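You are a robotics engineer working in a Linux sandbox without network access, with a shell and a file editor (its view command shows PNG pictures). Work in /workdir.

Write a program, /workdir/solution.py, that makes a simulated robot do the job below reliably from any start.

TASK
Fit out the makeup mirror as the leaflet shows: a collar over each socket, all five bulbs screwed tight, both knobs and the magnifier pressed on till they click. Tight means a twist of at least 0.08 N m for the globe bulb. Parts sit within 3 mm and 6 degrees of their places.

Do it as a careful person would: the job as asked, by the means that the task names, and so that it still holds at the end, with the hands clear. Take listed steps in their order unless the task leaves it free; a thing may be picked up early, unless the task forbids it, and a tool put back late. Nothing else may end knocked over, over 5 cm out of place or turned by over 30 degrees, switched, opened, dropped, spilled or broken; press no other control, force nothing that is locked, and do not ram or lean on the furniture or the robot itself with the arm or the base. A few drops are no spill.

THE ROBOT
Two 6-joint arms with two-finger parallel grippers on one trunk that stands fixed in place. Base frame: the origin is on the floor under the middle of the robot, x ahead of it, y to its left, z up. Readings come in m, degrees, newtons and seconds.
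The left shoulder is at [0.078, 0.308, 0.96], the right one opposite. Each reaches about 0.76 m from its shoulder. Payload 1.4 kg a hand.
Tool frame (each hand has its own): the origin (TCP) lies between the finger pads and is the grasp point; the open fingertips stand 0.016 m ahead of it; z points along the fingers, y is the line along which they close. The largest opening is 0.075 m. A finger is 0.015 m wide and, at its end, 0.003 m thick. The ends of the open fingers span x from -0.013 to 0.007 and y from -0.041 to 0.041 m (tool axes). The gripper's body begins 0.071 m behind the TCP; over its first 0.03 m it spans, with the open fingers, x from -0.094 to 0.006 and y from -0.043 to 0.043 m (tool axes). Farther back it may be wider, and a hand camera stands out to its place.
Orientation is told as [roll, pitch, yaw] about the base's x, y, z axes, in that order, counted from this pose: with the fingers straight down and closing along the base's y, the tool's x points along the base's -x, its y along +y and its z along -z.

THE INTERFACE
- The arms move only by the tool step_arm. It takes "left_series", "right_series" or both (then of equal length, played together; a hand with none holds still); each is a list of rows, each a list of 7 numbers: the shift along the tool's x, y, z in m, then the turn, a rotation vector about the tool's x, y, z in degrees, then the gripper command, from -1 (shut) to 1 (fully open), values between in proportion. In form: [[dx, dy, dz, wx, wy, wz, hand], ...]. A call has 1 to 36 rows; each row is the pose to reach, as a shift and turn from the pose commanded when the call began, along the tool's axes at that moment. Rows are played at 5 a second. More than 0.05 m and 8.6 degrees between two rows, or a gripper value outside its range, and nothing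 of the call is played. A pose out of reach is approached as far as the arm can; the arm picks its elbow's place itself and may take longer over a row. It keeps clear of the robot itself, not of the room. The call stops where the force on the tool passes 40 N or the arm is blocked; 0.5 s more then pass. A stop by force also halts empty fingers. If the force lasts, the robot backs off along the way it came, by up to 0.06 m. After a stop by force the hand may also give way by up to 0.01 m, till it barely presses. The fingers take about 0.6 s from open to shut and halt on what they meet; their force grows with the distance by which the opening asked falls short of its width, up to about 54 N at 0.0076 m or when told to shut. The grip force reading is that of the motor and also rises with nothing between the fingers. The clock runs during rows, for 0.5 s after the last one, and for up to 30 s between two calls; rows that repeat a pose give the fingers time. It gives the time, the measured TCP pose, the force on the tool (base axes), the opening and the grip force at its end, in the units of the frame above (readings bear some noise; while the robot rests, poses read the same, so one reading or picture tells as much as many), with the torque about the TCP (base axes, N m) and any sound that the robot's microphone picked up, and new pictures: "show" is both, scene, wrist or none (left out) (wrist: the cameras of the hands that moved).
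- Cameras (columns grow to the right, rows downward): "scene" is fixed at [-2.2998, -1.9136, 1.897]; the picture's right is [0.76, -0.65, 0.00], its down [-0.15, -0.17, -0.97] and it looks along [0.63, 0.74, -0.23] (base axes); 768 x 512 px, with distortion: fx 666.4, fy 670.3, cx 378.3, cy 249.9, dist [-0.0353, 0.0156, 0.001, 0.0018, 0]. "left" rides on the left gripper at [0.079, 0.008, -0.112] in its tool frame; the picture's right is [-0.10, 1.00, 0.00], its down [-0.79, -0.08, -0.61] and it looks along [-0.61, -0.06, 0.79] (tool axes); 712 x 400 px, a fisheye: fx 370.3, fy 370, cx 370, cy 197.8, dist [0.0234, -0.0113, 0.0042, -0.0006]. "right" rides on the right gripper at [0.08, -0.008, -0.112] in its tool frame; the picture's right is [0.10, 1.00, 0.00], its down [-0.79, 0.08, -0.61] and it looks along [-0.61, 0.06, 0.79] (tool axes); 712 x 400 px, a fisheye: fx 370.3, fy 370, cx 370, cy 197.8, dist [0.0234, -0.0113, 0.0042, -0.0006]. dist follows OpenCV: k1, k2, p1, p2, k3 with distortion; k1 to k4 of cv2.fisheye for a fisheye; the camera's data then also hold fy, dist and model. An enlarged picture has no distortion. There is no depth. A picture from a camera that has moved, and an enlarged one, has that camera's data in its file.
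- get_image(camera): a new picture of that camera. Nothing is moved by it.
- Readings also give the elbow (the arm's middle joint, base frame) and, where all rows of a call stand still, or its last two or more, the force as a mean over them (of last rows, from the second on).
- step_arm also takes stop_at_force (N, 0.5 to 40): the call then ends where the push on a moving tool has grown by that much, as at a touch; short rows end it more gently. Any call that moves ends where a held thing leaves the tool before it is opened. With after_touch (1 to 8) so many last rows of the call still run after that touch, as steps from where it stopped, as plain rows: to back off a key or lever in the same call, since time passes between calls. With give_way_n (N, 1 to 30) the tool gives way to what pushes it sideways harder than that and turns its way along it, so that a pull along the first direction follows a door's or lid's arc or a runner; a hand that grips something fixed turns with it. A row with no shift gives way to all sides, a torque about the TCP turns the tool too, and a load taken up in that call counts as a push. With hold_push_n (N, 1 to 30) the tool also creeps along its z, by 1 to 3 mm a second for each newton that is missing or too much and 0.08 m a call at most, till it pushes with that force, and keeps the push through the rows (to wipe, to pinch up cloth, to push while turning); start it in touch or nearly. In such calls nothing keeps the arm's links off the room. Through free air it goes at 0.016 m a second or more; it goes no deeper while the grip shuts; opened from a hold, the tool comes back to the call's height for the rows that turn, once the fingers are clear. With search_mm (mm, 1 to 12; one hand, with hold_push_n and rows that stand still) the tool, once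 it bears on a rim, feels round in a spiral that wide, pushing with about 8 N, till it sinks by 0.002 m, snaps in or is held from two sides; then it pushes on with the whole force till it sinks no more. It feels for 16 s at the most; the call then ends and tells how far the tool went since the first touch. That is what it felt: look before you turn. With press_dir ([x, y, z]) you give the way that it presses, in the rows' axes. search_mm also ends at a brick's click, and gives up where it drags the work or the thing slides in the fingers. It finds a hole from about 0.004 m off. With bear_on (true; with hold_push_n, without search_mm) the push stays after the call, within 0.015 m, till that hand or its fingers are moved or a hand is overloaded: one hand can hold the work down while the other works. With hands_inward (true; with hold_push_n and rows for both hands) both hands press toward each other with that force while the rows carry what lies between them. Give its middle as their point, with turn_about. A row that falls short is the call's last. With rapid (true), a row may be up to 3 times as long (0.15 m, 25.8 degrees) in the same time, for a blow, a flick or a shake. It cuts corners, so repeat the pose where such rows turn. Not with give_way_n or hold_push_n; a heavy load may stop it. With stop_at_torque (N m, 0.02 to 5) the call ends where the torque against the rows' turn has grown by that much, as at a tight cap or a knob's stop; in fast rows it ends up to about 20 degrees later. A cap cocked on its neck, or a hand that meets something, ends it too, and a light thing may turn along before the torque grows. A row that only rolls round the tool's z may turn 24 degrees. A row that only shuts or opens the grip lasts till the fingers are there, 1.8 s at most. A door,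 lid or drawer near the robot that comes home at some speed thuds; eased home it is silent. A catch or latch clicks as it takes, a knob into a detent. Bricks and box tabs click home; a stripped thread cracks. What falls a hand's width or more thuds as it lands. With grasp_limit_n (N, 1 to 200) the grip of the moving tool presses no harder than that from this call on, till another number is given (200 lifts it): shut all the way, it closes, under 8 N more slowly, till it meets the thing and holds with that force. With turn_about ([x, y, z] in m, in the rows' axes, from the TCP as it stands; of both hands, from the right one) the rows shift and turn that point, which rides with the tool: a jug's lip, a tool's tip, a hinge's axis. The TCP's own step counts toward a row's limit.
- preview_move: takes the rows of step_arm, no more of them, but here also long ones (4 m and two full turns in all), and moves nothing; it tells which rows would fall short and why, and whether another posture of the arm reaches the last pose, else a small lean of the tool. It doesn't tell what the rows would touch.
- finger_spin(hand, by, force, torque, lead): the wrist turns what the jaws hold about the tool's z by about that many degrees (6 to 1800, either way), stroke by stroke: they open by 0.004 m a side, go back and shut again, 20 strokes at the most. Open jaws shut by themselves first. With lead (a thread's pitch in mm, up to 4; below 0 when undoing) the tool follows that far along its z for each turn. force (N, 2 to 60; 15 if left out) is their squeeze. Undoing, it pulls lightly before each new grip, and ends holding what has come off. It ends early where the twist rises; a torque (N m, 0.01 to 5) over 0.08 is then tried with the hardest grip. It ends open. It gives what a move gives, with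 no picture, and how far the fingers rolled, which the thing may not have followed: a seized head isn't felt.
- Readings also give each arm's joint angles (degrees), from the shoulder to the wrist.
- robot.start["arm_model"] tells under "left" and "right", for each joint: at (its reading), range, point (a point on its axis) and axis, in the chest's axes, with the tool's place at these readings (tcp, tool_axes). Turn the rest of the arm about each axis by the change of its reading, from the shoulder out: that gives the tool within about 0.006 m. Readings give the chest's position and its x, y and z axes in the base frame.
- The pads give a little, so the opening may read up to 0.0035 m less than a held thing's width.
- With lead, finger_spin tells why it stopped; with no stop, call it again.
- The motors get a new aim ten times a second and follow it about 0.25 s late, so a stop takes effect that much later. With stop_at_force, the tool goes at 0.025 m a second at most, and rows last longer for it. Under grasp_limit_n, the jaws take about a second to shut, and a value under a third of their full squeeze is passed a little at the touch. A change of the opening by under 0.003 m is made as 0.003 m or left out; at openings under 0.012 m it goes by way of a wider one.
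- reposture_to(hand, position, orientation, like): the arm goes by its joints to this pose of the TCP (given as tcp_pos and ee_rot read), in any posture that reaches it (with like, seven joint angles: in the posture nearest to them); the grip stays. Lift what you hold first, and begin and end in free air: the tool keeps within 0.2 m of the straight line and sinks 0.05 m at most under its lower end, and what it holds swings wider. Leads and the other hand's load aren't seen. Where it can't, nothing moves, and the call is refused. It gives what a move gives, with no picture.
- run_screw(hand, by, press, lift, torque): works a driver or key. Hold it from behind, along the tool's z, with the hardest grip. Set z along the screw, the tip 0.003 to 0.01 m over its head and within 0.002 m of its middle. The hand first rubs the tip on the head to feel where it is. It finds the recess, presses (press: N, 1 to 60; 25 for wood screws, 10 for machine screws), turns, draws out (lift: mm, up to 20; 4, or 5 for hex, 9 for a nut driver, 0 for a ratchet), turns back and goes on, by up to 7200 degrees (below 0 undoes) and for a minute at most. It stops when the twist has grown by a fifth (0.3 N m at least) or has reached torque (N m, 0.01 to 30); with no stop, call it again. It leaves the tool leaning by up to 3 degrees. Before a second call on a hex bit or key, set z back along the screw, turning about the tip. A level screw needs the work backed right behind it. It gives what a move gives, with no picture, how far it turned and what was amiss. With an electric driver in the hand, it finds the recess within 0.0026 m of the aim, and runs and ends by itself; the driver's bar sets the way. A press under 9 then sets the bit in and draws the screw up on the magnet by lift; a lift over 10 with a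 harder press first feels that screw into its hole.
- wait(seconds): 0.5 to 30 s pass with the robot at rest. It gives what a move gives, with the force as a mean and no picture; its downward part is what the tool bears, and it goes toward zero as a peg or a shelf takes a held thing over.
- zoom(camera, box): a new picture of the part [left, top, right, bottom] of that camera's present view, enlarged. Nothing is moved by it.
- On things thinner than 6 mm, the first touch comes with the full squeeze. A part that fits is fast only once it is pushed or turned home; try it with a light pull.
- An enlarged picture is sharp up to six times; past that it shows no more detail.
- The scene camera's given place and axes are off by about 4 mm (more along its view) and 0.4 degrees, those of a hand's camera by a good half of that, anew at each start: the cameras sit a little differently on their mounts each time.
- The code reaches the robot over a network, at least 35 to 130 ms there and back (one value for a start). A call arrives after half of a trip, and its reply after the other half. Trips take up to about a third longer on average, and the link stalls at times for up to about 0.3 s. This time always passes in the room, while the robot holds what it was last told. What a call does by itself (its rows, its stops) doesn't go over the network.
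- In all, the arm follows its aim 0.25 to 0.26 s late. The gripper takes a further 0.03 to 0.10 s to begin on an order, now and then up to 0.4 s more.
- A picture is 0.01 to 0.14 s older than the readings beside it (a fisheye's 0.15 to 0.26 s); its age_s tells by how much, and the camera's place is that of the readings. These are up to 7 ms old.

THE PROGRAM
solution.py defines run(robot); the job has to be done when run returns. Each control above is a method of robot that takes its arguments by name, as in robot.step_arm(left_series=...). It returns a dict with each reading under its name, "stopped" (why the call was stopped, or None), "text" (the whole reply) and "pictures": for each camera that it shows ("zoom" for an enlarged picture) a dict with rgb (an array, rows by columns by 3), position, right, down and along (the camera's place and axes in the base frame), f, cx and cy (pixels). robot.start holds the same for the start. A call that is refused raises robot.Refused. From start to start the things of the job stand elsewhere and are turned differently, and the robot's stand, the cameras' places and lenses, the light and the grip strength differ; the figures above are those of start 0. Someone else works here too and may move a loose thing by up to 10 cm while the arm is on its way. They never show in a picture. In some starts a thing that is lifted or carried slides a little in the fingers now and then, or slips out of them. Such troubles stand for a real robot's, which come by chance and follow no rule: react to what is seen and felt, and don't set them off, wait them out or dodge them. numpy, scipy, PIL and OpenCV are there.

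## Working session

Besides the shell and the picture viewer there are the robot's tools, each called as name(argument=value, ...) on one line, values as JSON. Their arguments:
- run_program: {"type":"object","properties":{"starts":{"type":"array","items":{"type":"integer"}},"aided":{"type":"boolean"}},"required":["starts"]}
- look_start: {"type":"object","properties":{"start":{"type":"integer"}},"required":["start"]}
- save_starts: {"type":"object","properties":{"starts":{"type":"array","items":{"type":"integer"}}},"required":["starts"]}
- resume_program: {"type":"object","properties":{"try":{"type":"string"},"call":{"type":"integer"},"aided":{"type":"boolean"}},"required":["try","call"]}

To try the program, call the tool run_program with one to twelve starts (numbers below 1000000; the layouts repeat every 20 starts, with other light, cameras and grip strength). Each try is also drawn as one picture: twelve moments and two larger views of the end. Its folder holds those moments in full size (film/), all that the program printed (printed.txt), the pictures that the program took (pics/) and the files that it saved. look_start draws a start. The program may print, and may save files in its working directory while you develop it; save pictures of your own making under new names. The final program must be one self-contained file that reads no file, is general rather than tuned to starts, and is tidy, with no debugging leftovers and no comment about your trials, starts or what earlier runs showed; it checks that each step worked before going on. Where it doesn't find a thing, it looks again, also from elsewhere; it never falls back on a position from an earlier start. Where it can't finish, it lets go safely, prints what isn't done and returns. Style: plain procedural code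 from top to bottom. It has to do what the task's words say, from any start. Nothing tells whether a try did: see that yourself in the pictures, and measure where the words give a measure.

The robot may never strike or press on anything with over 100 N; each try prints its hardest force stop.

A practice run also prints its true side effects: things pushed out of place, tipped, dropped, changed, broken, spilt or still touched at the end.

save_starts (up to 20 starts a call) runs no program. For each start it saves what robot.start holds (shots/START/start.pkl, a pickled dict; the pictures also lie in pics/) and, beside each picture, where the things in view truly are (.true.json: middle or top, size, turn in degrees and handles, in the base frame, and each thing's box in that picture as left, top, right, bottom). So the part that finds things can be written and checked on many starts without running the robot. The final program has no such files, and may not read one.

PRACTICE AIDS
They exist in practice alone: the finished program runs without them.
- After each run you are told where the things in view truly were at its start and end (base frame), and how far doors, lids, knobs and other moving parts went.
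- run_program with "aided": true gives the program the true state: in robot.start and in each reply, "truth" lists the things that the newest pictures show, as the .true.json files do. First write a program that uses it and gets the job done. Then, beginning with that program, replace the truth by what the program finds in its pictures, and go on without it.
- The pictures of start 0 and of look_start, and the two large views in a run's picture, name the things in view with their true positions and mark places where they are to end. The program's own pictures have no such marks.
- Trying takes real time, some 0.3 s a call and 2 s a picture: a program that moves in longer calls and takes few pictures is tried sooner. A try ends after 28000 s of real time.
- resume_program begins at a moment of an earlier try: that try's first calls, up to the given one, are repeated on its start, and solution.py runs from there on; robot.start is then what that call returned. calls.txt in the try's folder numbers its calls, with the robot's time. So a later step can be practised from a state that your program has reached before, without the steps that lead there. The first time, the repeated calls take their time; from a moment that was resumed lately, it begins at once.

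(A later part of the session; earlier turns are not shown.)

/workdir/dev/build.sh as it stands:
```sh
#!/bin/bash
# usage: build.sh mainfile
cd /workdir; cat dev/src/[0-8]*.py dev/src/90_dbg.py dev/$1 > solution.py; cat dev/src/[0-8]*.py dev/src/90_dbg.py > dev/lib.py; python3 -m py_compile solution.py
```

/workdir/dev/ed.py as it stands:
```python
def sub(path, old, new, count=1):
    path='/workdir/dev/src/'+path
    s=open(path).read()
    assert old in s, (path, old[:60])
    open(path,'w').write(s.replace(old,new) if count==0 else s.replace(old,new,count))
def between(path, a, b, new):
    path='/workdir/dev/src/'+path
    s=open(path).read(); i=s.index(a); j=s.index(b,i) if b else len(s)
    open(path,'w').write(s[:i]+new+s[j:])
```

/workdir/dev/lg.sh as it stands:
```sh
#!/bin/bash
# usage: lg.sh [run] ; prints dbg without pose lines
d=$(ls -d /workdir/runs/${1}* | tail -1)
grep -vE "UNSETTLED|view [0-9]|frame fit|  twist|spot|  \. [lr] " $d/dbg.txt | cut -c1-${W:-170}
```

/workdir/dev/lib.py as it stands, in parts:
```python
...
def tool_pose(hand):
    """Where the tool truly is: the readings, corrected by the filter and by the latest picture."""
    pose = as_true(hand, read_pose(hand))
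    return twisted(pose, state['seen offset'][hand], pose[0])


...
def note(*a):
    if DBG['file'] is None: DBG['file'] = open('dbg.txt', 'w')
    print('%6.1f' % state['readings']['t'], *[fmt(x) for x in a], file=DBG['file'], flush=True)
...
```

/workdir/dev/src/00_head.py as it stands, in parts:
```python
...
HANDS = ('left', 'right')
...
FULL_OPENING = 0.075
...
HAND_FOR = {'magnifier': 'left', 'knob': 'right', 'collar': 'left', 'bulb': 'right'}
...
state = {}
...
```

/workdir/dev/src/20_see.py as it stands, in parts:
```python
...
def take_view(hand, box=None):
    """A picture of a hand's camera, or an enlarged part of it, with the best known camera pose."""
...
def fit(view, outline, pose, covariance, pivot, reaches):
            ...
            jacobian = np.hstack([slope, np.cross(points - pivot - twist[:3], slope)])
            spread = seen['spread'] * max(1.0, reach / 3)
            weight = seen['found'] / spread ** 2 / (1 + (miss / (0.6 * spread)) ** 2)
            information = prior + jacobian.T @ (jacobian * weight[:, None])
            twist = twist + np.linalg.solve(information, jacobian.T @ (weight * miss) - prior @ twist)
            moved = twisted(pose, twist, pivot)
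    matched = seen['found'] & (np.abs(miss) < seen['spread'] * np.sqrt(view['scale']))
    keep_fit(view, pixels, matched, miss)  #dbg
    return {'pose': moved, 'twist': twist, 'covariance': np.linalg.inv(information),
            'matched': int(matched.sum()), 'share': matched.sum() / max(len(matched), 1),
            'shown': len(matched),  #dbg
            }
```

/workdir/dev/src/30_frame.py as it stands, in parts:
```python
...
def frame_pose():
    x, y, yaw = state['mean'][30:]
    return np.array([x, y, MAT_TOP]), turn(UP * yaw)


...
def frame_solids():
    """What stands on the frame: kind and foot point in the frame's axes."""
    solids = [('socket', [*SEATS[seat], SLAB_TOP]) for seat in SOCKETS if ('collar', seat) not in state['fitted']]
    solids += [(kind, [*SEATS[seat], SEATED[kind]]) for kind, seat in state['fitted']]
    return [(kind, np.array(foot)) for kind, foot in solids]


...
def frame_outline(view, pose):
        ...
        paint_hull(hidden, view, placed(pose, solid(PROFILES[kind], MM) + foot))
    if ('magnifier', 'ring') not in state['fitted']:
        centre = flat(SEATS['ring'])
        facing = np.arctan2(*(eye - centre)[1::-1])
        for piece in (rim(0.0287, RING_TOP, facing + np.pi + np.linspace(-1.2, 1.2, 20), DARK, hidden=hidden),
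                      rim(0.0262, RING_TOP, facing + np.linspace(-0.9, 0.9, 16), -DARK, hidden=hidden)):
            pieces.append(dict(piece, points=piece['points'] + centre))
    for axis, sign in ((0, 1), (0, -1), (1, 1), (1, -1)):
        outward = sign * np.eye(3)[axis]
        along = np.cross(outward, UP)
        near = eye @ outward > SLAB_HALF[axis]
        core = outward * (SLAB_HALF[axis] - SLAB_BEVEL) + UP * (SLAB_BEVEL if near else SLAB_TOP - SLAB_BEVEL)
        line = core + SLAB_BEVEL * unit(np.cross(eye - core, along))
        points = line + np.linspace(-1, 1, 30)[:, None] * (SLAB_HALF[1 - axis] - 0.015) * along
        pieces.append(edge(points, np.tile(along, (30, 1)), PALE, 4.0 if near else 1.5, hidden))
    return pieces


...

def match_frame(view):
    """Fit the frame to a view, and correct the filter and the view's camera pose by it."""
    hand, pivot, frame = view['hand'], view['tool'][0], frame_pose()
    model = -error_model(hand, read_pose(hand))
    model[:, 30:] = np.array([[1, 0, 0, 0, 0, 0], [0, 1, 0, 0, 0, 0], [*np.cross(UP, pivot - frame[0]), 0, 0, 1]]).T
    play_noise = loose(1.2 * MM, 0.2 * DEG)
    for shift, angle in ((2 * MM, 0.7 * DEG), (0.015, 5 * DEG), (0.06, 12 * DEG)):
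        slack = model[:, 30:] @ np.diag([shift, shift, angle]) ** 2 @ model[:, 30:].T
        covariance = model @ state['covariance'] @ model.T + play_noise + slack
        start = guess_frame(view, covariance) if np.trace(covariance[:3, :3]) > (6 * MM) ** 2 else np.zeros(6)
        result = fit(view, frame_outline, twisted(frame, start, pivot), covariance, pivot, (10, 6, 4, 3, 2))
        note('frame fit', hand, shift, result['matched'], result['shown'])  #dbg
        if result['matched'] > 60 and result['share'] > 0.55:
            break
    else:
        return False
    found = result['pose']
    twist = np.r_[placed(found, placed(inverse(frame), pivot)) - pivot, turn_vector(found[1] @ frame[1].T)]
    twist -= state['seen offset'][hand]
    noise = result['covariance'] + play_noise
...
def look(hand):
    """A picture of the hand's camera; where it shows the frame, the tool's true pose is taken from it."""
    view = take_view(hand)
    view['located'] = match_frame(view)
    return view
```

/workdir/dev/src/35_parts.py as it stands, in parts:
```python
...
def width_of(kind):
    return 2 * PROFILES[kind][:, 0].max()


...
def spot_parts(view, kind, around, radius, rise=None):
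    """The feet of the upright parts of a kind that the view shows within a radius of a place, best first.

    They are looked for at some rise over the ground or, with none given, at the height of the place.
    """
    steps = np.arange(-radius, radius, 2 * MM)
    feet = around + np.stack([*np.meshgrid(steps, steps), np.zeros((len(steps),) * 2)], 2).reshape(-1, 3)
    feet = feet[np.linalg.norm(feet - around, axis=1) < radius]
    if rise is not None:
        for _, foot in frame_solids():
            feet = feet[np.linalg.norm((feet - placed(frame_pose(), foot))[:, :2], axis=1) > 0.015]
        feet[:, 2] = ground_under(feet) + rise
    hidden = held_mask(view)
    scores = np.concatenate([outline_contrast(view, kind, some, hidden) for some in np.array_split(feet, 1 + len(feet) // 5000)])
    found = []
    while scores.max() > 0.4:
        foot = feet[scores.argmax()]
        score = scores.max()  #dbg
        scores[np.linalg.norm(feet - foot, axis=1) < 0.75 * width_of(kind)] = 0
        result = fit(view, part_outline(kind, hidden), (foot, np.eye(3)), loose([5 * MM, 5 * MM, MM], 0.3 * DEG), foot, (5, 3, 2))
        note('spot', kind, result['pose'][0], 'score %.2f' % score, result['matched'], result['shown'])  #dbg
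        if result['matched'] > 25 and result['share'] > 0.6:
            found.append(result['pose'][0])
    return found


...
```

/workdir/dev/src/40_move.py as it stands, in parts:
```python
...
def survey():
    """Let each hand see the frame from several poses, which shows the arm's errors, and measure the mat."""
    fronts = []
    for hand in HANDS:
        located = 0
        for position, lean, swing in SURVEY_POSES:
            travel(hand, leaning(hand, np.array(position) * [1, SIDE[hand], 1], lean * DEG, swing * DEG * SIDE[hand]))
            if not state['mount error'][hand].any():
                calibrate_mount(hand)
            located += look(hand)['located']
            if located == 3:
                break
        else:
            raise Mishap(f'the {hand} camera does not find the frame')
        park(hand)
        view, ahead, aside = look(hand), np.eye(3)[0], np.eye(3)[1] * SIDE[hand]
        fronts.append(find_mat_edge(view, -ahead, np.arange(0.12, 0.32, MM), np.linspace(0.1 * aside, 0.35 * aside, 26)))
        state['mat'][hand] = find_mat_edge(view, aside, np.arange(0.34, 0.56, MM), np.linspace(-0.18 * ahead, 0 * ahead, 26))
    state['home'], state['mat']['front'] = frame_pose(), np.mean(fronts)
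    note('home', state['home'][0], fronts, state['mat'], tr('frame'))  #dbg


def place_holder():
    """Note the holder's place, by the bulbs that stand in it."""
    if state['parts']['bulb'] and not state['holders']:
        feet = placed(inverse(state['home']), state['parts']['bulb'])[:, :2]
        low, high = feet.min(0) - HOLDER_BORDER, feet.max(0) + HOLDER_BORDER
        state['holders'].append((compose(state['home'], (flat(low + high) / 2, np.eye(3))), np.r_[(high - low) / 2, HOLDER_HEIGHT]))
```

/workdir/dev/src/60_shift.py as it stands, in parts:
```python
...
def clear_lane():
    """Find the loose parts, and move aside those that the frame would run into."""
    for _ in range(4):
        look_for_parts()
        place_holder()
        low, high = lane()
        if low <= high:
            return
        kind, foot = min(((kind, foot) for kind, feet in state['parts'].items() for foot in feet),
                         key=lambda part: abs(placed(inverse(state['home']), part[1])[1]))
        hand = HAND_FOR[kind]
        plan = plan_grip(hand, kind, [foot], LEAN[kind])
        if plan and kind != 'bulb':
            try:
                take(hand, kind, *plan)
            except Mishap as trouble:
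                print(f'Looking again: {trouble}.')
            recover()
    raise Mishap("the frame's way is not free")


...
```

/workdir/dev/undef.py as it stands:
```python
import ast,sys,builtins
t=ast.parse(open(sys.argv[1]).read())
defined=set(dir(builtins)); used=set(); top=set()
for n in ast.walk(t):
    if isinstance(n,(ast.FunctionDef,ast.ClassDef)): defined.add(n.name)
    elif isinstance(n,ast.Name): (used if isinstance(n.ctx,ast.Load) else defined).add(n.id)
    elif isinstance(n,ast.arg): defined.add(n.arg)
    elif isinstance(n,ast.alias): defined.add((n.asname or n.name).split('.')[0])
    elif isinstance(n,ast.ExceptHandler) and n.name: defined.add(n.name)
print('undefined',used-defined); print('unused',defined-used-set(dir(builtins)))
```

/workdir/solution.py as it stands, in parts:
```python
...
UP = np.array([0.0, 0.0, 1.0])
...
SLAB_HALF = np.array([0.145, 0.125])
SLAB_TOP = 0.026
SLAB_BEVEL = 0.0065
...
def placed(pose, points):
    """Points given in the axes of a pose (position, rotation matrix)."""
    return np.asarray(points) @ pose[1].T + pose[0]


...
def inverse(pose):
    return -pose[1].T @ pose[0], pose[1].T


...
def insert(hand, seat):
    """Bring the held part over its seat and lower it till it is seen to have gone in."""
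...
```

```bash
cd /workdir; cp -r dev/src dev/src_v3
python3 - <<'E'
import sys; sys.path.insert(0,'dev')
from ed import sub, between
sub('20_see.py', """    return {'pose': moved, 'twist': twist, 'covariance': np.linalg.inv(information),
            'matched': int(matched.sum()), 'share': matched.sum() / max(len(matched), 1),
            'shown': len(matched),  #dbg
            }
""", """    return {'pose': moved, 'twist': twist, 'covariance': np.linalg.inv(information), 'shown': len(matched),
            'matched': int(matched.sum()), 'share': matched.sum() / max(len(matched), 1)}
""")
E
sed -i "s/'covariance': np.linalg.inv(information), 'shown': len(matched),/'covariance': np.linalg.inv(information),/" dev/src/20_see.py
sed -i "s/result\['shown'\]/int(result['matched'] \/ max(result['share'], 0.01))/g" dev/src/*.py
python3 - <<'E'
import sys; sys.path.insert(0,'dev')
from ed import sub, between
sub('30_frame.py', """        outward = sign * np.eye(3)[axis]
        along = np.cross(outward, UP)
        near = eye @ outward > SLAB_HALF[axis]
        core = outward * (SLAB_HALF[axis] - SLAB_BEVEL)""", """        normal = sign * np.eye(3)[axis]
        along = np.cross(normal, UP)
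        near = eye @ normal > SLAB_HALF[axis]
        core = normal * (SLAB_HALF[axis] - SLAB_BEVEL)""")
sub('30_frame.py', """        outward = sign * np.eye(3)[axis]
        near = placed(inverse(frame_pose()), view['camera'][0]) @ outward > SLAB_HALF[axis]
        for share in np.linspace(-0.9, 0.9, 8):
            border = outward * SLAB_HALF[axis] + np.cross(outward, UP) * share * SLAB_HALF[1 - axis]
            pairs.append((border - 0.008 * outward + UP * SLAB_TOP, border + 0.008 * outward + UP * SLAB_TOP * (not near)))
""", """        normal = sign * np.eye(3)[axis]
        near = placed(inverse(frame_pose()), view['camera'][0]) @ normal > SLAB_HALF[axis]
        for share in np.linspace(-0.9, 0.9, 8):
            border = normal * SLAB_HALF[axis] + np.cross(normal, UP) * share * SLAB_HALF[1 - axis]
            pairs.append((border - 0.008 * normal + UP * SLAB_TOP, border + 0.008 * normal + UP * SLAB_TOP * (not near)))
""")
sub('30_frame.py', "    view['located'] = match_frame(view)\n", "    match_frame(view)\n")
sub('30_frame.py', '"""Fit the frame to a view, and correct the filter and the view\'s camera pose by it."""', '"""Fit the frame to a view, and correct the filter and the view\'s camera pose by it; False if it isn\'t seen."""')
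sub('40_move.py', "located += look(hand)['located']", "located += match_frame(take_view(hand))")
sub('40_move.py', "def place_holder():", "def note_holder():")
sub('60_shift.py', "place_holder()", "note_holder()")
sub('35_parts.py', """        for _, foot in frame_solids():
            feet = feet[np.linalg.norm((feet - placed(frame_pose(), foot))[:, :2], axis=1) > 0.015]
""", """        for other, foot in frame_solids():
            nearest = (width_of(kind) + width_of(other)) / 2 - 0.006
            feet = feet[np.linalg.norm((feet - placed(frame_pose(), foot))[:, :2], axis=1) > nearest]
""")
E
dev/final.sh; python3 dev/undef.py solution.py; awk 'length>130{print FILENAME": "FNR": "length}' solution.py; cat dev/vw.py | head -40; cat dev/f3.py | head -40
```

```text
1406 solution.py
undefined set()
unused {'_', 'run'}
solution.py: 573: 131
solution.py: 778: 138
solution.py: 795: 136
solution.py: 860: 132
solution.py: 950: 132
solution.py: 1066: 131
import pickle,sys,cv2,numpy as np,glob,os
sys.path.insert(0,'/workdir/dev')
from mont import mont
from lib import load_views
def rundir(r):
    if r in (None,'last'): return sorted(glob.glob('/workdir/runs/*'))[-1]
    return sorted(glob.glob(f'/workdir/runs/{r}*'))[0]
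def load(r=None,keep=None):
    d=load_views(rundir(r)+'/views.pkl',keep)
    for v in d['views']:
        v['picture']['rgb']=cv2.imdecode(v['picture']['rgb'],1)
    return d
def draw(v,marks=True,gamma=1.0,up=1):
    im=np.ascontiguousarray(v['picture']['rgb'][...,::-1]).copy()
    if gamma!=1: im=(255*(im/255.)**gamma).astype(np.uint8)
    if up>1: im=cv2.resize(im,None,fx=up,fy=up,interpolation=cv2.INTER_CUBIC)
    if marks:
        for px,m,miss in v['marks']:
            for p,ok in zip(px,m):
                if np.abs(p).max()<5000: cv2.circle(im,(int(round((p[0]+.5)*up-.5)),int(round((p[1]+.5)*up-.5))),1,(0,255,0) if ok else (0,0,255),-1)
    im=cv2.rotate(im,cv2.ROTATE_180)
    cv2.putText(im,str(v['n'])+v['hand'][0],(5,22),0,0.7,(0,255,255),2)
    return im
if __name__=='__main__':
    import argparse
    a=argparse.ArgumentParser();a.add_argument('ns',nargs='+');a.add_argument('-r',default=None);a.add_argument('-c',type=int,default=2);a.add_argument('-w',type=int);a.add_argument('-n',action='store_true');a.add_argument('-g',type=float,default=1);a.add_argument('-u',type=int,default=1);a.add_argument('-o',default='/workdir/pics/m.png')
    a=a.parse_args()
    ns=[]
    for s in a.ns:
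        ns+=list(range(int(s.split('-')[0]),int(s.split('-')[-1])+1))
    d=load_views(rundir(a.r)+'/views.pkl',ns); V={v['n']:v for v in d['views']}
    ims=[]
    for n in ns:
        if n in V:
            v=V[n]; v=dict(v,picture=dict(v['picture'],rgb=cv2.imdecode(v['picture']['rgb'],1))); ims.append(draw(v,not a.n,a.g,a.u))
    mont(ims,a.o,a.c,a.w)
import os,sys,pickle,re,time
sys.path.insert(0,'/workdir/dev'); os.chdir('/tmp')
from lib import *
import lib
from vw import load, draw
from mont import mont
from f2 import remake as remake0
def remake(d,n):
    v=[v for v in d['views'] if v['n']==n][0]
    class R:
        start=dict(d['start'],pictures={h:{'position':[0,0,0]} for h in HANDS})
        def get_image(camera): return {'text':'','pictures':{camera:dict(v['picture'],cx=v['picture']['cx']-FISHEYE_SHIFT[0],cy=v['picture']['cy']-FISHEYE_SHIFT[1])}}
        def zoom(camera,box): return {'text':'','pictures':{'zoom':v['picture']}}
    begin(R); state.update(pickle.loads(v['state'])); state['robot']=R
    return take_view(v['hand'],None if 'model' in v['picture'] else [0,0,1,1])
lib.flush_views=lambda: None
def nodbg():
    lib.keep_view=lambda view: view.update(marks=[],n=0)
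if __name__=='__main__':
    nodbg()
    rng=np.random.default_rng(0)
    for run in sys.argv[1:]:
        L=open(f'/workdir/runs/{run}/dbg.txt').read().split('\n')
        pairs=[]
        for i,l in enumerate(L):
            m=re.search(r'view (\d+) (\w+) zoom',l)
            if m and ' held ' in L[i+1] and ' held ' in L[i-1]: pairs.append((int(m[1]),m[2],L[i+1]))
        d=load(run,[n+k for n,_,_ in pairs for k in (-1,0)])
        for n,hand,l in pairs:
            remake(d,n-1); prior=state['held'][hand]['pose']
            z=remake(d,n); held=state['held'][hand]; kind=held['kind']
            seat=held_height(hand)<MOUTH[kind] and np.abs(placed(inverse(frame_pose()),z['tool'][0])[:2]).max()<0.14 and held_height(hand)>0.02
            outline=seat_outline(kind) if seat else bulb_outline if kind=='bulb' else part_outline(kind)
            p1=compose(z['tool'],held['pose']); mid=placed(p1,UP*GRIP[kind][1])
            old=fit(z,outline,p1,loose(1.5*MM,3*DEG),mid,(10,6,4,3))
            out=[]
            for k in range(2):
                p0=compose(z['tool'],prior)
                if k: p0=twisted(p0,np.r_[z['tool'][1]@(rng.uniform(-6,6,3)*[1,0,1]*MM),z['tool'][1][:,1]*rng.uniform(-20,20)*DEG],mid)
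                t=time.time(); r=fit_slid(z,outline,p0,placed(p0,UP*GRIP[kind][1])); tw=twist_between(old['pose'],r['pose'])
```

```bash
cd /workdir; cat > dev/m_drop.py <<'E'
import inspect
_call = call
DROP = {'done': set(), 'plan': {}, 'rng': None}
def call(control, **arguments):
    if control == 'step_arm' and state.get('to do'):
        step = state['to do'][0]
        hand = next((h for h in HANDS if state['held'][h]), None)
        if hand and step not in DROP['done'] and hand + '_series' in arguments:
            if DROP['rng'] is None:
                DROP['rng'] = np.random.default_rng(int(abs(state['robot'].start['right_tcp_pos'][0]) * 1e4 + abs(state['robot'].start['left_tcp_pos'][1]) * 1e7))
            rng = DROP['rng']
            phase = DROP['plan'].setdefault(step, rng.choice(PHASES[step[0]]))
            names = [f.function for f in inspect.stack(0)]
            now = 'lift' if 'take' in names and 'lift' in names else 'carry' if 'insert' in names and 'travel' in names else 'hover' if 'insert' in names and 'steer' in names else None
            if now == phase:
                DROP['done'].add(step)
                rows = arguments[hand + '_series']
                k = int(rng.integers(2, max(3, len(rows) - 2)))
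                wide = min(1.0, 2 * (width_of(step[0]) + 0.008) / FULL_OPENING - 1)
                new = rows[:k] + [r[:6] + [wide] for r in (rows[k:k + 2] + [rows[min(k + 1, len(rows) - 1)]] * 2)]
                arguments[hand + '_series'] = new
                reply = _call(control, **arguments)
                reply = dict(reply, stopped='the held thing left the tool', text=reply['text'] + '\nstopped: the held thing left the tool')
                note('DROPPED', step, phase, k, len(rows), tool_pose(hand)[0])
                return reply
    return _call(control, **arguments)
E
cat dev/m_drop.py > dev/m_t.py; cat >> dev/m_t.py <<'E'
PHASES = {k: ['lift', 'carry', 'carry', 'carry', 'hover'] for k in HAND_FOR}
STAGES = [STAGES[0], (0.028, STAGES[1][1][:5])]
E
dev/build.sh m_t.py
```

```text
(no output)
```

run_program(starts=[0,1,2,3,4,5,6,7], aided=true)

```text
start 0: the program ran to its end; ended at 332 s after 188 calls; force stops 0; side effects: none; picture: runs/028_start0/film.png
truly, at the start (base frame, m): makeup mirror frame middle [0.64, -0.01, 0.769], turned -90.0 degrees; bulb collar middle [0.475, 0.17, 0.755], turned -90.0 degrees; bulb collar middle [0.475, 0.24, 0.755], turned -90.0 degrees; bulb collar middle [0.545, 0.24, 0.755], turned -90.0 degrees; bulb collar middle [0.475, 0.31, 0.755], turned -90.0 degrees; bulb collar middle [0.545, 0.17, 0.755], turned -90.0 degrees; globe bulb middle [0.478, -0.196, 0.784], turned -90.0 degrees; globe bulb middle [0.478, -0.26, 0.784], turned -90.0 degrees; globe bulb middle [0.478, -0.324, 0.784], turned -90.0 degrees; globe bulb middle [0.542, -0.228, 0.784], turned -90.0 degrees; globe bulb middle [0.542, -0.292, 0.784], turned -90.0 degrees; dimmer knob middle [0.475, -0.395, 0.757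], turned -90.0 degrees; dimmer knob middle [0.535, -0.395, 0.757], turned -90.0 degrees; round magnifier middle [0.55, 0.32, 0.757], turned -90.0 degrees; bulb holder middle [0.51, -0.26, 0.758], turned -90.0 degrees
truly, at the end (base frame, m): makeup mirror frame middle [0.649, -0.011, 0.769], turned -91.0 degrees; bulb collar middle [0.475, 0.17, 0.755], turned -90.0 degrees; bulb collar middle [0.475, 0.24, 0.755], turned -90.0 degrees; bulb collar middle [0.545, 0.24, 0.755], turned -90.0 degrees; bulb collar middle [0.475, 0.31, 0.755], turned -90.0 degrees; bulb collar middle [0.545, 0.17, 0.755], turned -90.0 degrees; globe bulb middle [0.478, -0.196, 0.784], turned -90.0 degrees; globe bulb middle [0.478, -0.26, 0.784], turned -90.0 degrees; globe bulb middle [0.478, -0.324, 0.784], turned -90.0 degrees; globe bulb middle [0.542, -0.228, 0.784], turned -90.0 degrees; globe bulb middle [0.542, -0.292, 0.784], turned -90.0 degrees; dimmer knob middle [0.475, -0.395, 0.757], turned -90.0 degrees; dimmer knob middle [0.535, -0.395, 0.757], turned -90.0 degrees; round magnifier middle [0.544, 0.244, 0.772], turned -98.0 degrees; bulb holder middle [0.51, -0.26, 0.758], turned -90.0 degrees
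Trying again: the magnifier slipped out of the fingers.
Trying again: no magnifier is found within reach.
Trying again: no magnifier is found within reach.
Trying again: no magnifier is found within reach.
Trying again: no magnifier is found within reach.
Trying again: no magnifier is found within reach.
Trying again: no magnifier is found within reach.
Stopped: the magnifier could not be put on its seat.
Not done: magnifier (ring), knob (left shaft), knob (right shaft), collar (top), collar (far right), collar (far left), collar (near right), collar (near left).

start 1: the program ran to its end; ended at 301 s after 164 calls; force stops 0; side effects: none; picture: runs/028_start1/film.png
truly, at the start (base frame, m): makeup mirror frame middle [0.64, -0.01, 0.769], turned -90.0 degrees; bulb collar middle [0.475, 0.17, 0.755], turned -90.0 degrees; bulb collar middle [0.475, 0.24, 0.755], turned -90.0 degrees; bulb collar middle [0.545, 0.24, 0.755], turned -90.0 degrees; bulb collar middle [0.475, 0.31, 0.755], turned -90.0 degrees; bulb collar middle [0.545, 0.17, 0.755], turned -90.0 degrees; globe bulb middle [0.478, -0.196, 0.784], turned -90.0 degrees; globe bulb middle [0.478, -0.26, 0.784], turned -90.0 degrees; globe bulb middle [0.478, -0.324, 0.784], turned -90.0 degrees; globe bulb middle [0.542, -0.228, 0.784], turned -90.0 degrees; globe bulb middle [0.542, -0.292, 0.784], turned -90.0 degrees; dimmer knob middle [0.475, -0.395, 0.757], turned -90.0 degrees; dimmer knob middle [0.535, -0.395, 0.757], turned -90.0 degrees; round magnifier middle [0.55, 0.32, 0.757], turned -90.0 degrees; bulb holder middle [0.51, -0.26, 0.758], turned -90.0 degrees
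truly, at the end (base frame, m): makeup mirror frame middle [0.648, -0.012, 0.769], turned -90.0 degrees; bulb collar middle [0.474, 0.17, 0.755], turned -91.0 degrees; bulb collar middle [0.475, 0.24, 0.755], turned -90.0 degrees; bulb collar middle [0.545, 0.24, 0.755], turned -90.0 degrees; bulb collar middle [0.475, 0.31, 0.755], turned -90.0 degrees; bulb collar middle [0.545, 0.171, 0.755], turned -90.0 degrees; globe bulb middle [0.478, -0.196, 0.784], turned -90.0 degrees; globe bulb middle [0.478, -0.26, 0.784], turned -90.0 degrees; globe bulb middle [0.478, -0.324, 0.784], turned -90.0 degrees; globe bulb middle [0.542, -0.228, 0.784], turned -90.0 degrees; globe bulb middle [0.542, -0.292, 0.784], turned -90.0 degrees; dimmer knob middle [0.475, -0.395, 0.757], turned -90.0 degrees; round magnifier middle [0.518, 0.152, 0.766], turned 96.0 degrees; bulb holder middle [0.51, -0.26, 0.758], turned -90.0 degrees
Trying again: the magnifier slipped out of the fingers.
Trying again: no magnifier is found within reach.
Trying again: no magnifier is found within reach.
Trying again: the left hand did not get where it was sent.
Trying again: no magnifier is found within reach.
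Trying again: the left hand did not get where it was sent.
Trying again: no magnifier is found within reach.
Stopped: the magnifier could not be put on its seat.
Not done: magnifier (ring), knob (left shaft), knob (right shaft), collar (top), collar (far right), collar (far left), collar (near right), collar (near left).

start 2: the program ran to its end; ended at 334 s after 188 calls; force stops 0; side effects: none; picture: runs/028_start2/film.png
truly, at the start (base frame, m): makeup mirror frame middle [0.639, -0.025, 0.769], turned -90.0 degrees; bulb collar middle [0.474, 0.155, 0.755], turned -90.0 degrees; bulb collar middle [0.474, 0.225, 0.755], turned -90.0 degrees; bulb collar middle [0.544, 0.225, 0.755], turned -90.0 degrees; bulb collar middle [0.475, 0.295, 0.755], turned -90.0 degrees; bulb collar middle [0.544, 0.155, 0.755], turned -90.0 degrees; globe bulb middle [0.476, -0.211, 0.784], turned -90.0 degrees; globe bulb middle [0.476, -0.275, 0.784], turned -90.0 degrees; globe bulb middle [0.476, -0.339, 0.784], turned -90.0 degrees; globe bulb middle [0.54, -0.243, 0.784], turned -90.0 degrees; globe bulb middle [0.54, -0.307, 0.784], turned -90.0 degrees; dimmer knob middle [0.473, -0.41, 0.757], turned -90.0 degrees; dimmer knob middle [0.533, -0.41, 0.757], turned -90.0 degrees; round magnifier middle [0.55, 0.305, 0.757], turned -90.0 degrees; bulb holder middle [0.508, -0.275, 0.758], turned -90.0 degrees; blue felt board middle [0.614, -0.025, 0.744], turned -90.0 degrees
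truly, at the end (base frame, m): makeup mirror frame middle [0.646, -0.027, 0.769], turned -90.0 degrees; bulb collar middle [0.474, 0.155, 0.755], turned -90.0 degrees; bulb collar middle [0.474, 0.225, 0.755], turned -90.0 degrees; bulb collar middle [0.544, 0.225, 0.755], turned -90.0 degrees; bulb collar middle [0.475, 0.295, 0.755], turned -90.0 degrees; bulb collar middle [0.545, 0.156, 0.755], turned -90.0 degrees; globe bulb middle [0.476, -0.211, 0.784], turned -90.0 degrees; globe bulb middle [0.476, -0.275, 0.784], turned -90.0 degrees; globe bulb middle [0.476, -0.339, 0.784], turned -90.0 degrees; globe bulb middle [0.54, -0.243, 0.784], turned -90.0 degrees; globe bulb middle [0.54, -0.307, 0.784], turned -90.0 degrees; dimmer knob middle [0.473, -0.41, 0.757], turned -90.0 degrees; dimmer knob middle [0.533, -0.41, 0.757], turned -90.0 degrees; round magnifier middle [0.518, 0.135, 0.766], turned 157.0 degrees; bulb holder middle [0.508, -0.275, 0.758], turned -90.0 degrees; red t-shirt middle [0.703, 0.564, 0.784], its own corners (two of the hem, then the upper outer ends) [[0.71, 0.47, 0.743], [0.684, 0.574, 0.742], [0.831, 0.483, 0.752], [0.643, 0.495, 0.741]], the middle of its top edge [0.734, 0.674, 0.745], 12% lying open
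Trying again: the magnifier slipped out of the fingers.
Trying again: no magnifier is found within reach.
Trying again: no magnifier is found within reach.
Trying again: no magnifier is found within reach.
Trying again: no magnifier is found within reach.
Trying again: no magnifier is found within reach.
Trying again: no magnifier is found within reach.
Stopped: the magnifier could not be put on its seat.
Not done: magnifier (ring), knob (left shaft), knob (right shaft), collar (top), collar (far right), collar (far left), collar (near right), collar (near left).

start 3: the program ran to its end; ended at 353 s after 193 calls; force stops 0; side effects: none; picture: runs/028_start3/film.png
truly, at the start (base frame, m): makeup mirror frame middle [0.64, -0.01, 0.769], turned -90.0 degrees; bulb collar middle [0.475, 0.17, 0.755], turned -90.0 degrees; bulb collar middle [0.475, 0.24, 0.755], turned -90.0 degrees; bulb collar middle [0.545, 0.24, 0.755], turned -90.0 degrees; bulb collar middle [0.475, 0.31, 0.755], turned -90.0 degrees; bulb collar middle [0.545, 0.17, 0.755], turned -90.0 degrees; globe bulb middle [0.478, -0.196, 0.784], turned -90.0 degrees; globe bulb middle [0.478, -0.26, 0.784], turned -90.0 degrees; globe bulb middle [0.478, -0.324, 0.784], turned -90.0 degrees; globe bulb middle [0.542, -0.228, 0.784], turned -90.0 degrees; globe bulb middle [0.542, -0.292, 0.784], turned -90.0 degrees; dimmer knob middle [0.475, -0.395, 0.757], turned -90.0 degrees; dimmer knob middle [0.535, -0.395, 0.757], turned -90.0 degrees; round magnifier middle [0.55, 0.32, 0.757], turned -90.0 degrees; bulb holder middle [0.51, -0.26, 0.758], turned -90.0 degrees
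truly, at the end (base frame, m): makeup mirror frame middle [0.647, -0.015, 0.769], turned -92.0 degrees; bulb collar middle [0.51, 0.21, 0.755], turned -88.0 degrees; bulb collar middle [0.475, 0.24, 0.755], turned -90.0 degrees; bulb collar middle [0.545, 0.24, 0.755], turned -90.0 degrees; bulb collar middle [0.475, 0.31, 0.755], turned -90.0 degrees; bulb collar middle [0.545, 0.17, 0.755], turned -90.0 degrees; globe bulb middle [0.478, -0.196, 0.784], turned -90.0 degrees; globe bulb middle [0.478, -0.26, 0.784], turned -90.0 degrees; globe bulb middle [0.478, -0.324, 0.784], turned -90.0 degrees; globe bulb middle [0.542, -0.228, 0.784], turned -90.0 degrees; globe bulb middle [0.542, -0.292, 0.784], turned -90.0 degrees; dimmer knob middle [0.475, -0.395, 0.757], turned -90.0 degrees; dimmer knob middle [0.535, -0.395, 0.757], turned -90.0 degrees; round magnifier middle [0.613, 0.073, 0.792], turned -123.0 degrees; bulb holder middle [0.51, -0.26, 0.758], turned -90.0 degrees
Trying again: the magnifier slipped out of the fingers.
Trying again: no magnifier is found within reach.
Trying again: no magnifier is found within reach.
Trying again: no magnifier is found within reach.
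Trying again: no magnifier is found within reach.
Trying again: no magnifier is found within reach.
Trying again: no magnifier is found within reach.
Stopped: the magnifier could not be put on its seat.
Not done: magnifier (ring), knob (left shaft), knob (right shaft), collar (top), collar (far right), collar (far left), collar (near right), collar (near left).

start 4: the program ran to its end; ended at 601 s after 342 calls; force stops 0; side effects: none; picture: runs/028_start4/film.png
truly, at the start (base frame, m): makeup mirror frame middle [0.647, -0.037, 0.769], turned -92.0 degrees; bulb collar middle [0.487, 0.147, 0.755], turned -92.0 degrees; bulb collar middle [0.489, 0.217, 0.755], turned -92.0 degrees; bulb collar middle [0.559, 0.215, 0.755], turned -92.0 degrees; bulb collar middle [0.491, 0.287, 0.755], turned -92.0 degrees; bulb collar middle [0.557, 0.145, 0.755], turned -92.0 degrees; globe bulb middle [0.48, -0.219, 0.784], turned -92.0 degrees; globe bulb middle [0.478, -0.283, 0.784], turned -92.0 degrees; globe bulb middle [0.476, -0.347, 0.784], turned -92.0 degrees; globe bulb middle [0.543, -0.252, 0.784], turned -92.0 degrees; globe bulb middle [0.541, -0.316, 0.784], turned -92.0 degrees; dimmer knob middle [0.471, -0.417, 0.757], turned -92.0 degrees; dimmer knob middle [0.531, -0.419, 0.757], turned -92.0 degrees; round magnifier middle [0.566, 0.295, 0.757], turned -92.0 degrees; bulb holder middle [0.51, -0.284, 0.758], turned -92.0 degrees
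truly, at the end (base frame, m): makeup mirror frame middle [0.657, -0.027, 0.769], turned -87.0 degrees; bulb collar middle [0.487, 0.147, 0.755], turned -92.0 degrees; bulb collar middle [0.489, 0.217, 0.755], turned -92.0 degrees; bulb collar middle [0.559, 0.215, 0.755], turned -92.0 degrees; bulb collar middle [0.491, 0.287, 0.755], turned -92.0 degrees; bulb collar middle [0.557, 0.145, 0.755], turned -92.0 degrees; globe bulb middle [0.48, -0.217, 0.784], turned -92.0 degrees; globe bulb middle [0.478, -0.28, 0.784], turned -100.0 degrees; globe bulb middle [0.476, -0.345, 0.784], turned -91.0 degrees; globe bulb middle [0.543, -0.251, 0.784], turned -92.0 degrees; globe bulb middle [0.541, -0.315, 0.784], turned -92.0 degrees; dimmer knob middle [0.535, 0.008, 0.783], turned -33.0 degrees; dimmer knob middle [0.383, -0.084, 0.749], turned -116.0 degrees; round magnifier middle [0.606, -0.059, 0.784], turned -123.0 degrees; bulb holder middle [0.51, -0.282, 0.758], turned -92.0 degrees
Trying again: the magnifier slipped out of the fingers.
Trying again: the knob slipped out of the fingers.
Trying again: the knob does not sit on its seat.
Trying again: the knob is not where it was seen.
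Trying again: the knob is not where it was seen.
Trying again: the knob is not where it was seen.
Trying again: the knob is not where it was seen.
Trying again: no knob is found within reach.
Trying again: the knob is not where it was seen.
Stopped: the knob could not be put on its seat.
Not done: knob (right shaft), collar (top), collar (far right), collar (far left), collar (near right), collar (near left).

start 5: the program ran to its end; ended at 518 s after 300 calls; force stops 0; side effects: none; picture: runs/028_start5/film.png
truly, at the start (base frame, m): makeup mirror frame middle [0.64, -0.01, 0.769], turned -90.0 degrees; bulb collar middle [0.475, 0.17, 0.755], turned -90.0 degrees; bulb collar middle [0.475, 0.24, 0.755], turned -90.0 degrees; bulb collar middle [0.545, 0.24, 0.755], turned -90.0 degrees; bulb collar middle [0.475, 0.31, 0.755], turned -90.0 degrees; bulb collar middle [0.545, 0.17, 0.755], turned -90.0 degrees; globe bulb middle [0.478, -0.196, 0.784], turned -90.0 degrees; globe bulb middle [0.478, -0.26, 0.784], turned -90.0 degrees; globe bulb middle [0.478, -0.324, 0.784], turned -90.0 degrees; globe bulb middle [0.542, -0.228, 0.784], turned -90.0 degrees; globe bulb middle [0.542, -0.292, 0.784], turned -90.0 degrees; dimmer knob middle [0.475, -0.395, 0.757], turned -90.0 degrees; dimmer knob middle [0.535, -0.395, 0.757], turned -90.0 degrees; round magnifier middle [0.55, 0.32, 0.757], turned -90.0 degrees; blue felt board middle [0.615, -0.01, 0.744], turned -90.0 degrees; bulb holder middle [0.51, -0.26, 0.758], turned -90.0 degrees
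truly, at the end (base frame, m): makeup mirror frame middle [0.649, -0.012, 0.769], turned -91.0 degrees; bulb collar middle [0.475, 0.17, 0.755], turned -90.0 degrees; bulb collar middle [0.475, 0.24, 0.755], turned -90.0 degrees; bulb collar middle [0.545, 0.24, 0.755], turned -90.0 degrees; bulb collar middle [0.475, 0.31, 0.755], turned -90.0 degrees; bulb collar middle [0.545, 0.17, 0.755], turned -90.0 degrees; globe bulb middle [0.477, -0.166, 0.788], turned -79.0 degrees; globe bulb middle [0.478, -0.23, 0.787], turned -80.0 degrees; globe bulb middle [0.501, -0.284, 0.785], turned -32.0 degrees; globe bulb middle [0.547, -0.203, 0.784], turned -89.0 degrees; globe bulb middle [0.547, -0.267, 0.784], turned -89.0 degrees; dimmer knob middle [0.403, -0.204, 0.752], turned -175.0 degrees; dimmer knob middle [0.53, 0.03, 0.783], turned -40.0 degrees; round magnifier middle [0.597, -0.041, 0.784], turned -131.0 degrees; bulb holder middle [0.514, -0.235, 0.758], turned -90.0 degrees
Trying again: the magnifier slipped out of the fingers.
Trying again: the knob slipped out of the fingers.
Trying again: no knob is found within reach.
Trying again: no knob is found within reach.
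Trying again: no knob is found within reach.
Trying again: the knob is not where it was seen.
Trying again: no knob is found within reach.
Trying again: no knob is found within reach.
Trying again: no knob is found within reach.
Stopped: the knob could not be put on its seat.
Not done: knob (right shaft), collar (top), collar (far right), collar (far left), collar (near right), collar (near left).

start 6: the program ran to its end; ended at 349 s after 188 calls; force stops 0; side effects: none; picture: runs/028_start6/film.png
truly, at the start (base frame, m): makeup mirror frame middle [0.64, -0.01, 0.769], turned -90.0 degrees; bulb collar middle [0.475, 0.17, 0.755], turned -90.0 degrees; bulb collar middle [0.475, 0.24, 0.755], turned -90.0 degrees; bulb collar middle [0.545, 0.24, 0.755], turned -90.0 degrees; bulb collar middle [0.475, 0.31, 0.755], turned -90.0 degrees; bulb collar middle [0.545, 0.17, 0.755], turned -90.0 degrees; globe bulb middle [0.478, -0.196, 0.784], turned -90.0 degrees; globe bulb middle [0.478, -0.26, 0.784], turned -90.0 degrees; globe bulb middle [0.478, -0.324, 0.784], turned -90.0 degrees; globe bulb middle [0.542, -0.228, 0.784], turned -90.0 degrees; globe bulb middle [0.542, -0.292, 0.784], turned -90.0 degrees; dimmer knob middle [0.475, -0.395, 0.757], turned -90.0 degrees; dimmer knob middle [0.535, -0.395, 0.757], turned -90.0 degrees; round magnifier middle [0.55, 0.32, 0.757], turned -90.0 degrees; bulb holder middle [0.51, -0.26, 0.758], turned -90.0 degrees
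truly, at the end (base frame, m): makeup mirror frame middle [0.647, -0.013, 0.769], turned -92.0 degrees; bulb collar middle [0.475, 0.17, 0.755], turned -90.0 degrees; bulb collar middle [0.475, 0.24, 0.755], turned -90.0 degrees; bulb collar middle [0.545, 0.24, 0.755], turned -90.0 degrees; bulb collar middle [0.475, 0.31, 0.755], turned -90.0 degrees; bulb collar middle [0.545, 0.17, 0.755], turned -90.0 degrees; globe bulb middle [0.478, -0.196, 0.784], turned -90.0 degrees; globe bulb middle [0.478, -0.26, 0.784], turned -90.0 degrees; globe bulb middle [0.478, -0.324, 0.784], turned -90.0 degrees; globe bulb middle [0.542, -0.228, 0.784], turned -90.0 degrees; globe bulb middle [0.542, -0.292, 0.784], turned -90.0 degrees; dimmer knob middle [0.475, -0.395, 0.757], turned -90.0 degrees; round magnifier middle [0.52, 0.205, 0.765], turned -102.0 degrees; bulb holder middle [0.51, -0.26, 0.758], turned -90.0 degrees; red t-shirt middle [0.703, 0.564, 0.784], its own corners (two of the hem, then the upper outer ends) [[0.71, 0.47, 0.743], [0.684, 0.574, 0.742], [0.831, 0.483, 0.752], [0.643, 0.495, 0.741]], the middle of its top edge [0.734, 0.674, 0.745], 12% lying open
Trying again: the magnifier slipped out of the fingers.
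Trying again: no magnifier is found within reach.
Trying again: no magnifier is found within reach.
Trying again: no magnifier is found within reach.
Trying again: no magnifier is found within reach.
Trying again: no magnifier is found within reach.
Trying again: no magnifier is found within reach.
Stopped: the magnifier could not be put on its seat.
Not done: magnifier (ring), knob (left shaft), knob (right shaft), collar (top), collar (far right), collar (far left), collar (near right), collar (near left).

start 7: the program ran to its end; ended at 545 s after 311 calls; force stops 0; side effects: none; picture: runs/028_start7/film.png
truly, at the start (base frame, m): makeup mirror frame middle [0.64, -0.01, 0.769], turned -90.0 degrees; bulb collar middle [0.475, 0.17, 0.755], turned -90.0 degrees; bulb collar middle [0.475, 0.24, 0.755], turned -90.0 degrees; bulb collar middle [0.545, 0.24, 0.755], turned -90.0 degrees; bulb collar middle [0.475, 0.31, 0.755], turned -90.0 degrees; bulb collar middle [0.545, 0.17, 0.755], turned -90.0 degrees; globe bulb middle [0.478, -0.196, 0.784], turned -90.0 degrees; globe bulb middle [0.478, -0.26, 0.784], turned -90.0 degrees; globe bulb middle [0.478, -0.324, 0.784], turned -90.0 degrees; globe bulb middle [0.542, -0.228, 0.784], turned -90.0 degrees; globe bulb middle [0.542, -0.292, 0.784], turned -90.0 degrees; dimmer knob middle [0.475, -0.395, 0.757], turned -90.0 degrees; dimmer knob middle [0.535, -0.395, 0.757], turned -90.0 degrees; round magnifier middle [0.55, 0.32, 0.757], turned -90.0 degrees; bulb holder middle [0.51, -0.26, 0.758], turned -90.0 degrees
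truly, at the end (base frame, m): makeup mirror frame middle [0.649, -0.014, 0.769], turned -92.0 degrees; bulb collar middle [0.475, 0.17, 0.755], turned -90.0 degrees; bulb collar middle [0.475, 0.24, 0.755], turned -90.0 degrees; bulb collar middle [0.545, 0.24, 0.755], turned -90.0 degrees; bulb collar middle [0.475, 0.31, 0.755], turned -90.0 degrees; bulb collar middle [0.545, 0.17, 0.755], turned -90.0 degrees; globe bulb middle [0.485, -0.163, 0.784], turned -87.0 degrees; globe bulb middle [0.486, -0.228, 0.784], turned -79.0 degrees; globe bulb middle [0.486, -0.291, 0.784], turned -93.0 degrees; globe bulb middle [0.55, -0.195, 0.784], turned -90.0 degrees; globe bulb middle [0.55, -0.259, 0.784], turned -89.0 degrees; dimmer knob middle [0.345, -0.22, 0.752], turned -26.0 degrees; dimmer knob middle [0.53, 0.031, 0.783], turned -39.0 degrees; round magnifier middle [0.596, -0.042, 0.784], turned -131.0 degrees; bulb holder middle [0.517, -0.227, 0.758], turned -90.0 degrees
Trying again: the magnifier slipped out of the fingers.
Trying again: the knob slipped out of the fingers.
Trying again: the knob is not where it was seen.
Trying again: the knob is not where it was seen.
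Trying again: no knob is found within reach.
Trying again: the knob is not where it was seen.
Trying again: no knob is found within reach.
Trying again: no knob is found within reach.
Trying again: no knob is found within reach.
Stopped: the knob could not be put on its seat.
Not done: knob (right shaft), collar (top), collar (far right), collar (far left), collar (near right), collar (near left).
```

```bash
cd /workdir
for s in 4 5 7; do echo "== $s"; W=210 dev/lg.sh 028_start$s | awk '/right shaft/{f=1} f' | grep -E "DROPPED|MISHAP|LOST|plan|!!|at grip|seated" | head -22; done; echo == 1;  W=260 dev/lg.sh 028_start1 | grep -E "DROPPED|MISHAP|LOST|!!" | head -14
```

```text
== 4
 289.8 plan knob right [0.5379 -0.4204 0.7486] lean 20 swing 0 room 218.3
 312.5 at grip 67 80 [0.700 1.363 -0.266] [-0.110 -0.233 -0.186]
 326.3 DROPPED ('knob', 'right shaft') hover 3 10 [0.4548 -0.0593 0.8324]
 326.3    !! ['stopped: the held thing left the tool']
 329.7 seated knob right shaft 0 0 0.00 0.00 z 27.00 tilt [0.000 0.000] T ([0.453, 0.025, 0.783], 0, -37.0)
 331.8 seated knob right shaft 0 0 0.00 -0.00 z 27.00 tilt [0.000 0.000] T ([0.453, 0.025, 0.783], 0, -37.0)
 331.8 MISHAP the knob does not sit on its seat
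 337.8 LOST knob [0.4589 -0.0566 0.8088] [] [([0.453, 0.025, 0.783], 0), ([0.383, -0.084, 0.749], 180)]
 362.1 plan knob left [0.5284 -0.1399 0.7479] lean 45 swing -20 room -13.4
 371.2 MISHAP the knob is not where it was seen
 377.4 LOST knob [0.5284 -0.1399 0.7479] [[0.651, -0.143, 0.748]] [([0.453, 0.025, 0.783], 0), ([0.383, -0.084, 0.749], 180)]
 377.4 plan knob right [0.6514 -0.1432 0.7479] lean 35 swing 0 room -16.0
 390.7 MISHAP the knob is not where it was seen
 396.6 LOST knob [0.6514 -0.1432 0.7479] [] [([0.453, 0.025, 0.783], 0), ([0.383, -0.084, 0.749], 180)]
 419.4 plan knob left [0.5316 -0.1408 0.7480] lean 45 swing -20 room -13.2
 428.2 MISHAP the knob is not where it was seen
 434.5 LOST knob [0.5316 -0.1408 0.7480] [] [([0.453, 0.025, 0.783], 0), ([0.383, -0.084, 0.749], 180)]
 464.2 plan knob left [0.5262 -0.1409 0.7478] lean 45 swing -20 room -13.6
 472.4 MISHAP the knob is not where it was seen
 478.8 LOST knob [0.5262 -0.1409 0.7478] [] [([0.453, 0.025, 0.783], 0), ([0.383, -0.084, 0.749], 180)]
 514.9 MISHAP no knob is found within reach
 540.7 plan knob left [0.5265 -0.1418 0.7481] lean 45 swing -20 room -12.8
== 5
 296.6 MISHAP no knob is found within reach
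 327.1 MISHAP no knob is found within reach
 357.3 MISHAP no knob is found within reach
 365.4 plan knob right [0.5198 0.1025 0.7484] lean 45 swing 40 room -7.3
 373.7 MISHAP the knob is not where it was seen
 380.5 LOST knob [0.5198 0.1025 0.7484] [] [([0.403, -0.204, 0.752], 89), ([0.444, 0.021, 0.783], 0)]
 409.2 MISHAP no knob is found within reach
 439.9 MISHAP no knob is found within reach
 470.4 MISHAP no knob is found within reach
 470.4 MISHAP the knob could not be put on its seat
== 7
 307.7 plan knob right [0.5062 0.1028 0.7485] lean 40 swing 40 room -7.6
 316.6 MISHAP the knob is not where it was seen
 323.4 LOST knob [0.5062 0.1028 0.7485] [] [([0.345, -0.22, 0.752], 89), ([0.444, 0.028, 0.783], 0)]
 331.1 plan knob right [0.5063 0.1028 0.7485] lean 40 swing 40 room -7.8
 339.9 MISHAP the knob is not where it was seen
 346.8 LOST knob [0.5063 0.1028 0.7485] [] [([0.345, -0.22, 0.752], 89), ([0.444, 0.028, 0.783], 0)]
 377.3 MISHAP no knob is found within reach
 385.9 plan knob right [0.5062 0.1031 0.7484] lean 40 swing 40 room -7.9
 394.4 MISHAP the knob is not where it was seen
 401.1 LOST knob [0.5062 0.1031 0.7484] [] [([0.345, -0.22, 0.752], 89), ([0.444, 0.028, 0.783], 0)]
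 431.3 MISHAP no knob is found within reach
 463.4 MISHAP no knob is found within reach
 494.8 MISHAP no knob is found within reach
 494.8 MISHAP the knob could not be put on its seat
== 1
  98.0 DROPPED ('magnifier', 'ring') carry 12 24 [0.5318 0.0743 0.8332]
  98.0    !! ['stopped: the held thing left the tool']
  98.0 MISHAP the magnifier slipped out of the fingers
 103.7 LOST magnifier [0.5369 0.0722 0.8096] [] [([0.518, 0.152, 0.766], 156)]
 134.5 MISHAP no magnifier is found within reach
 168.6 MISHAP no magnifier is found within reach
 179.4 MISHAP the left hand did not get where it was sent
 213.1 MISHAP no magnifier is found within reach
 224.2 MISHAP the left hand did not get where it was sent
 257.2 MISHAP no magnifier is found within reach
 257.2 MISHAP the magnifier could not be put on its seat
```

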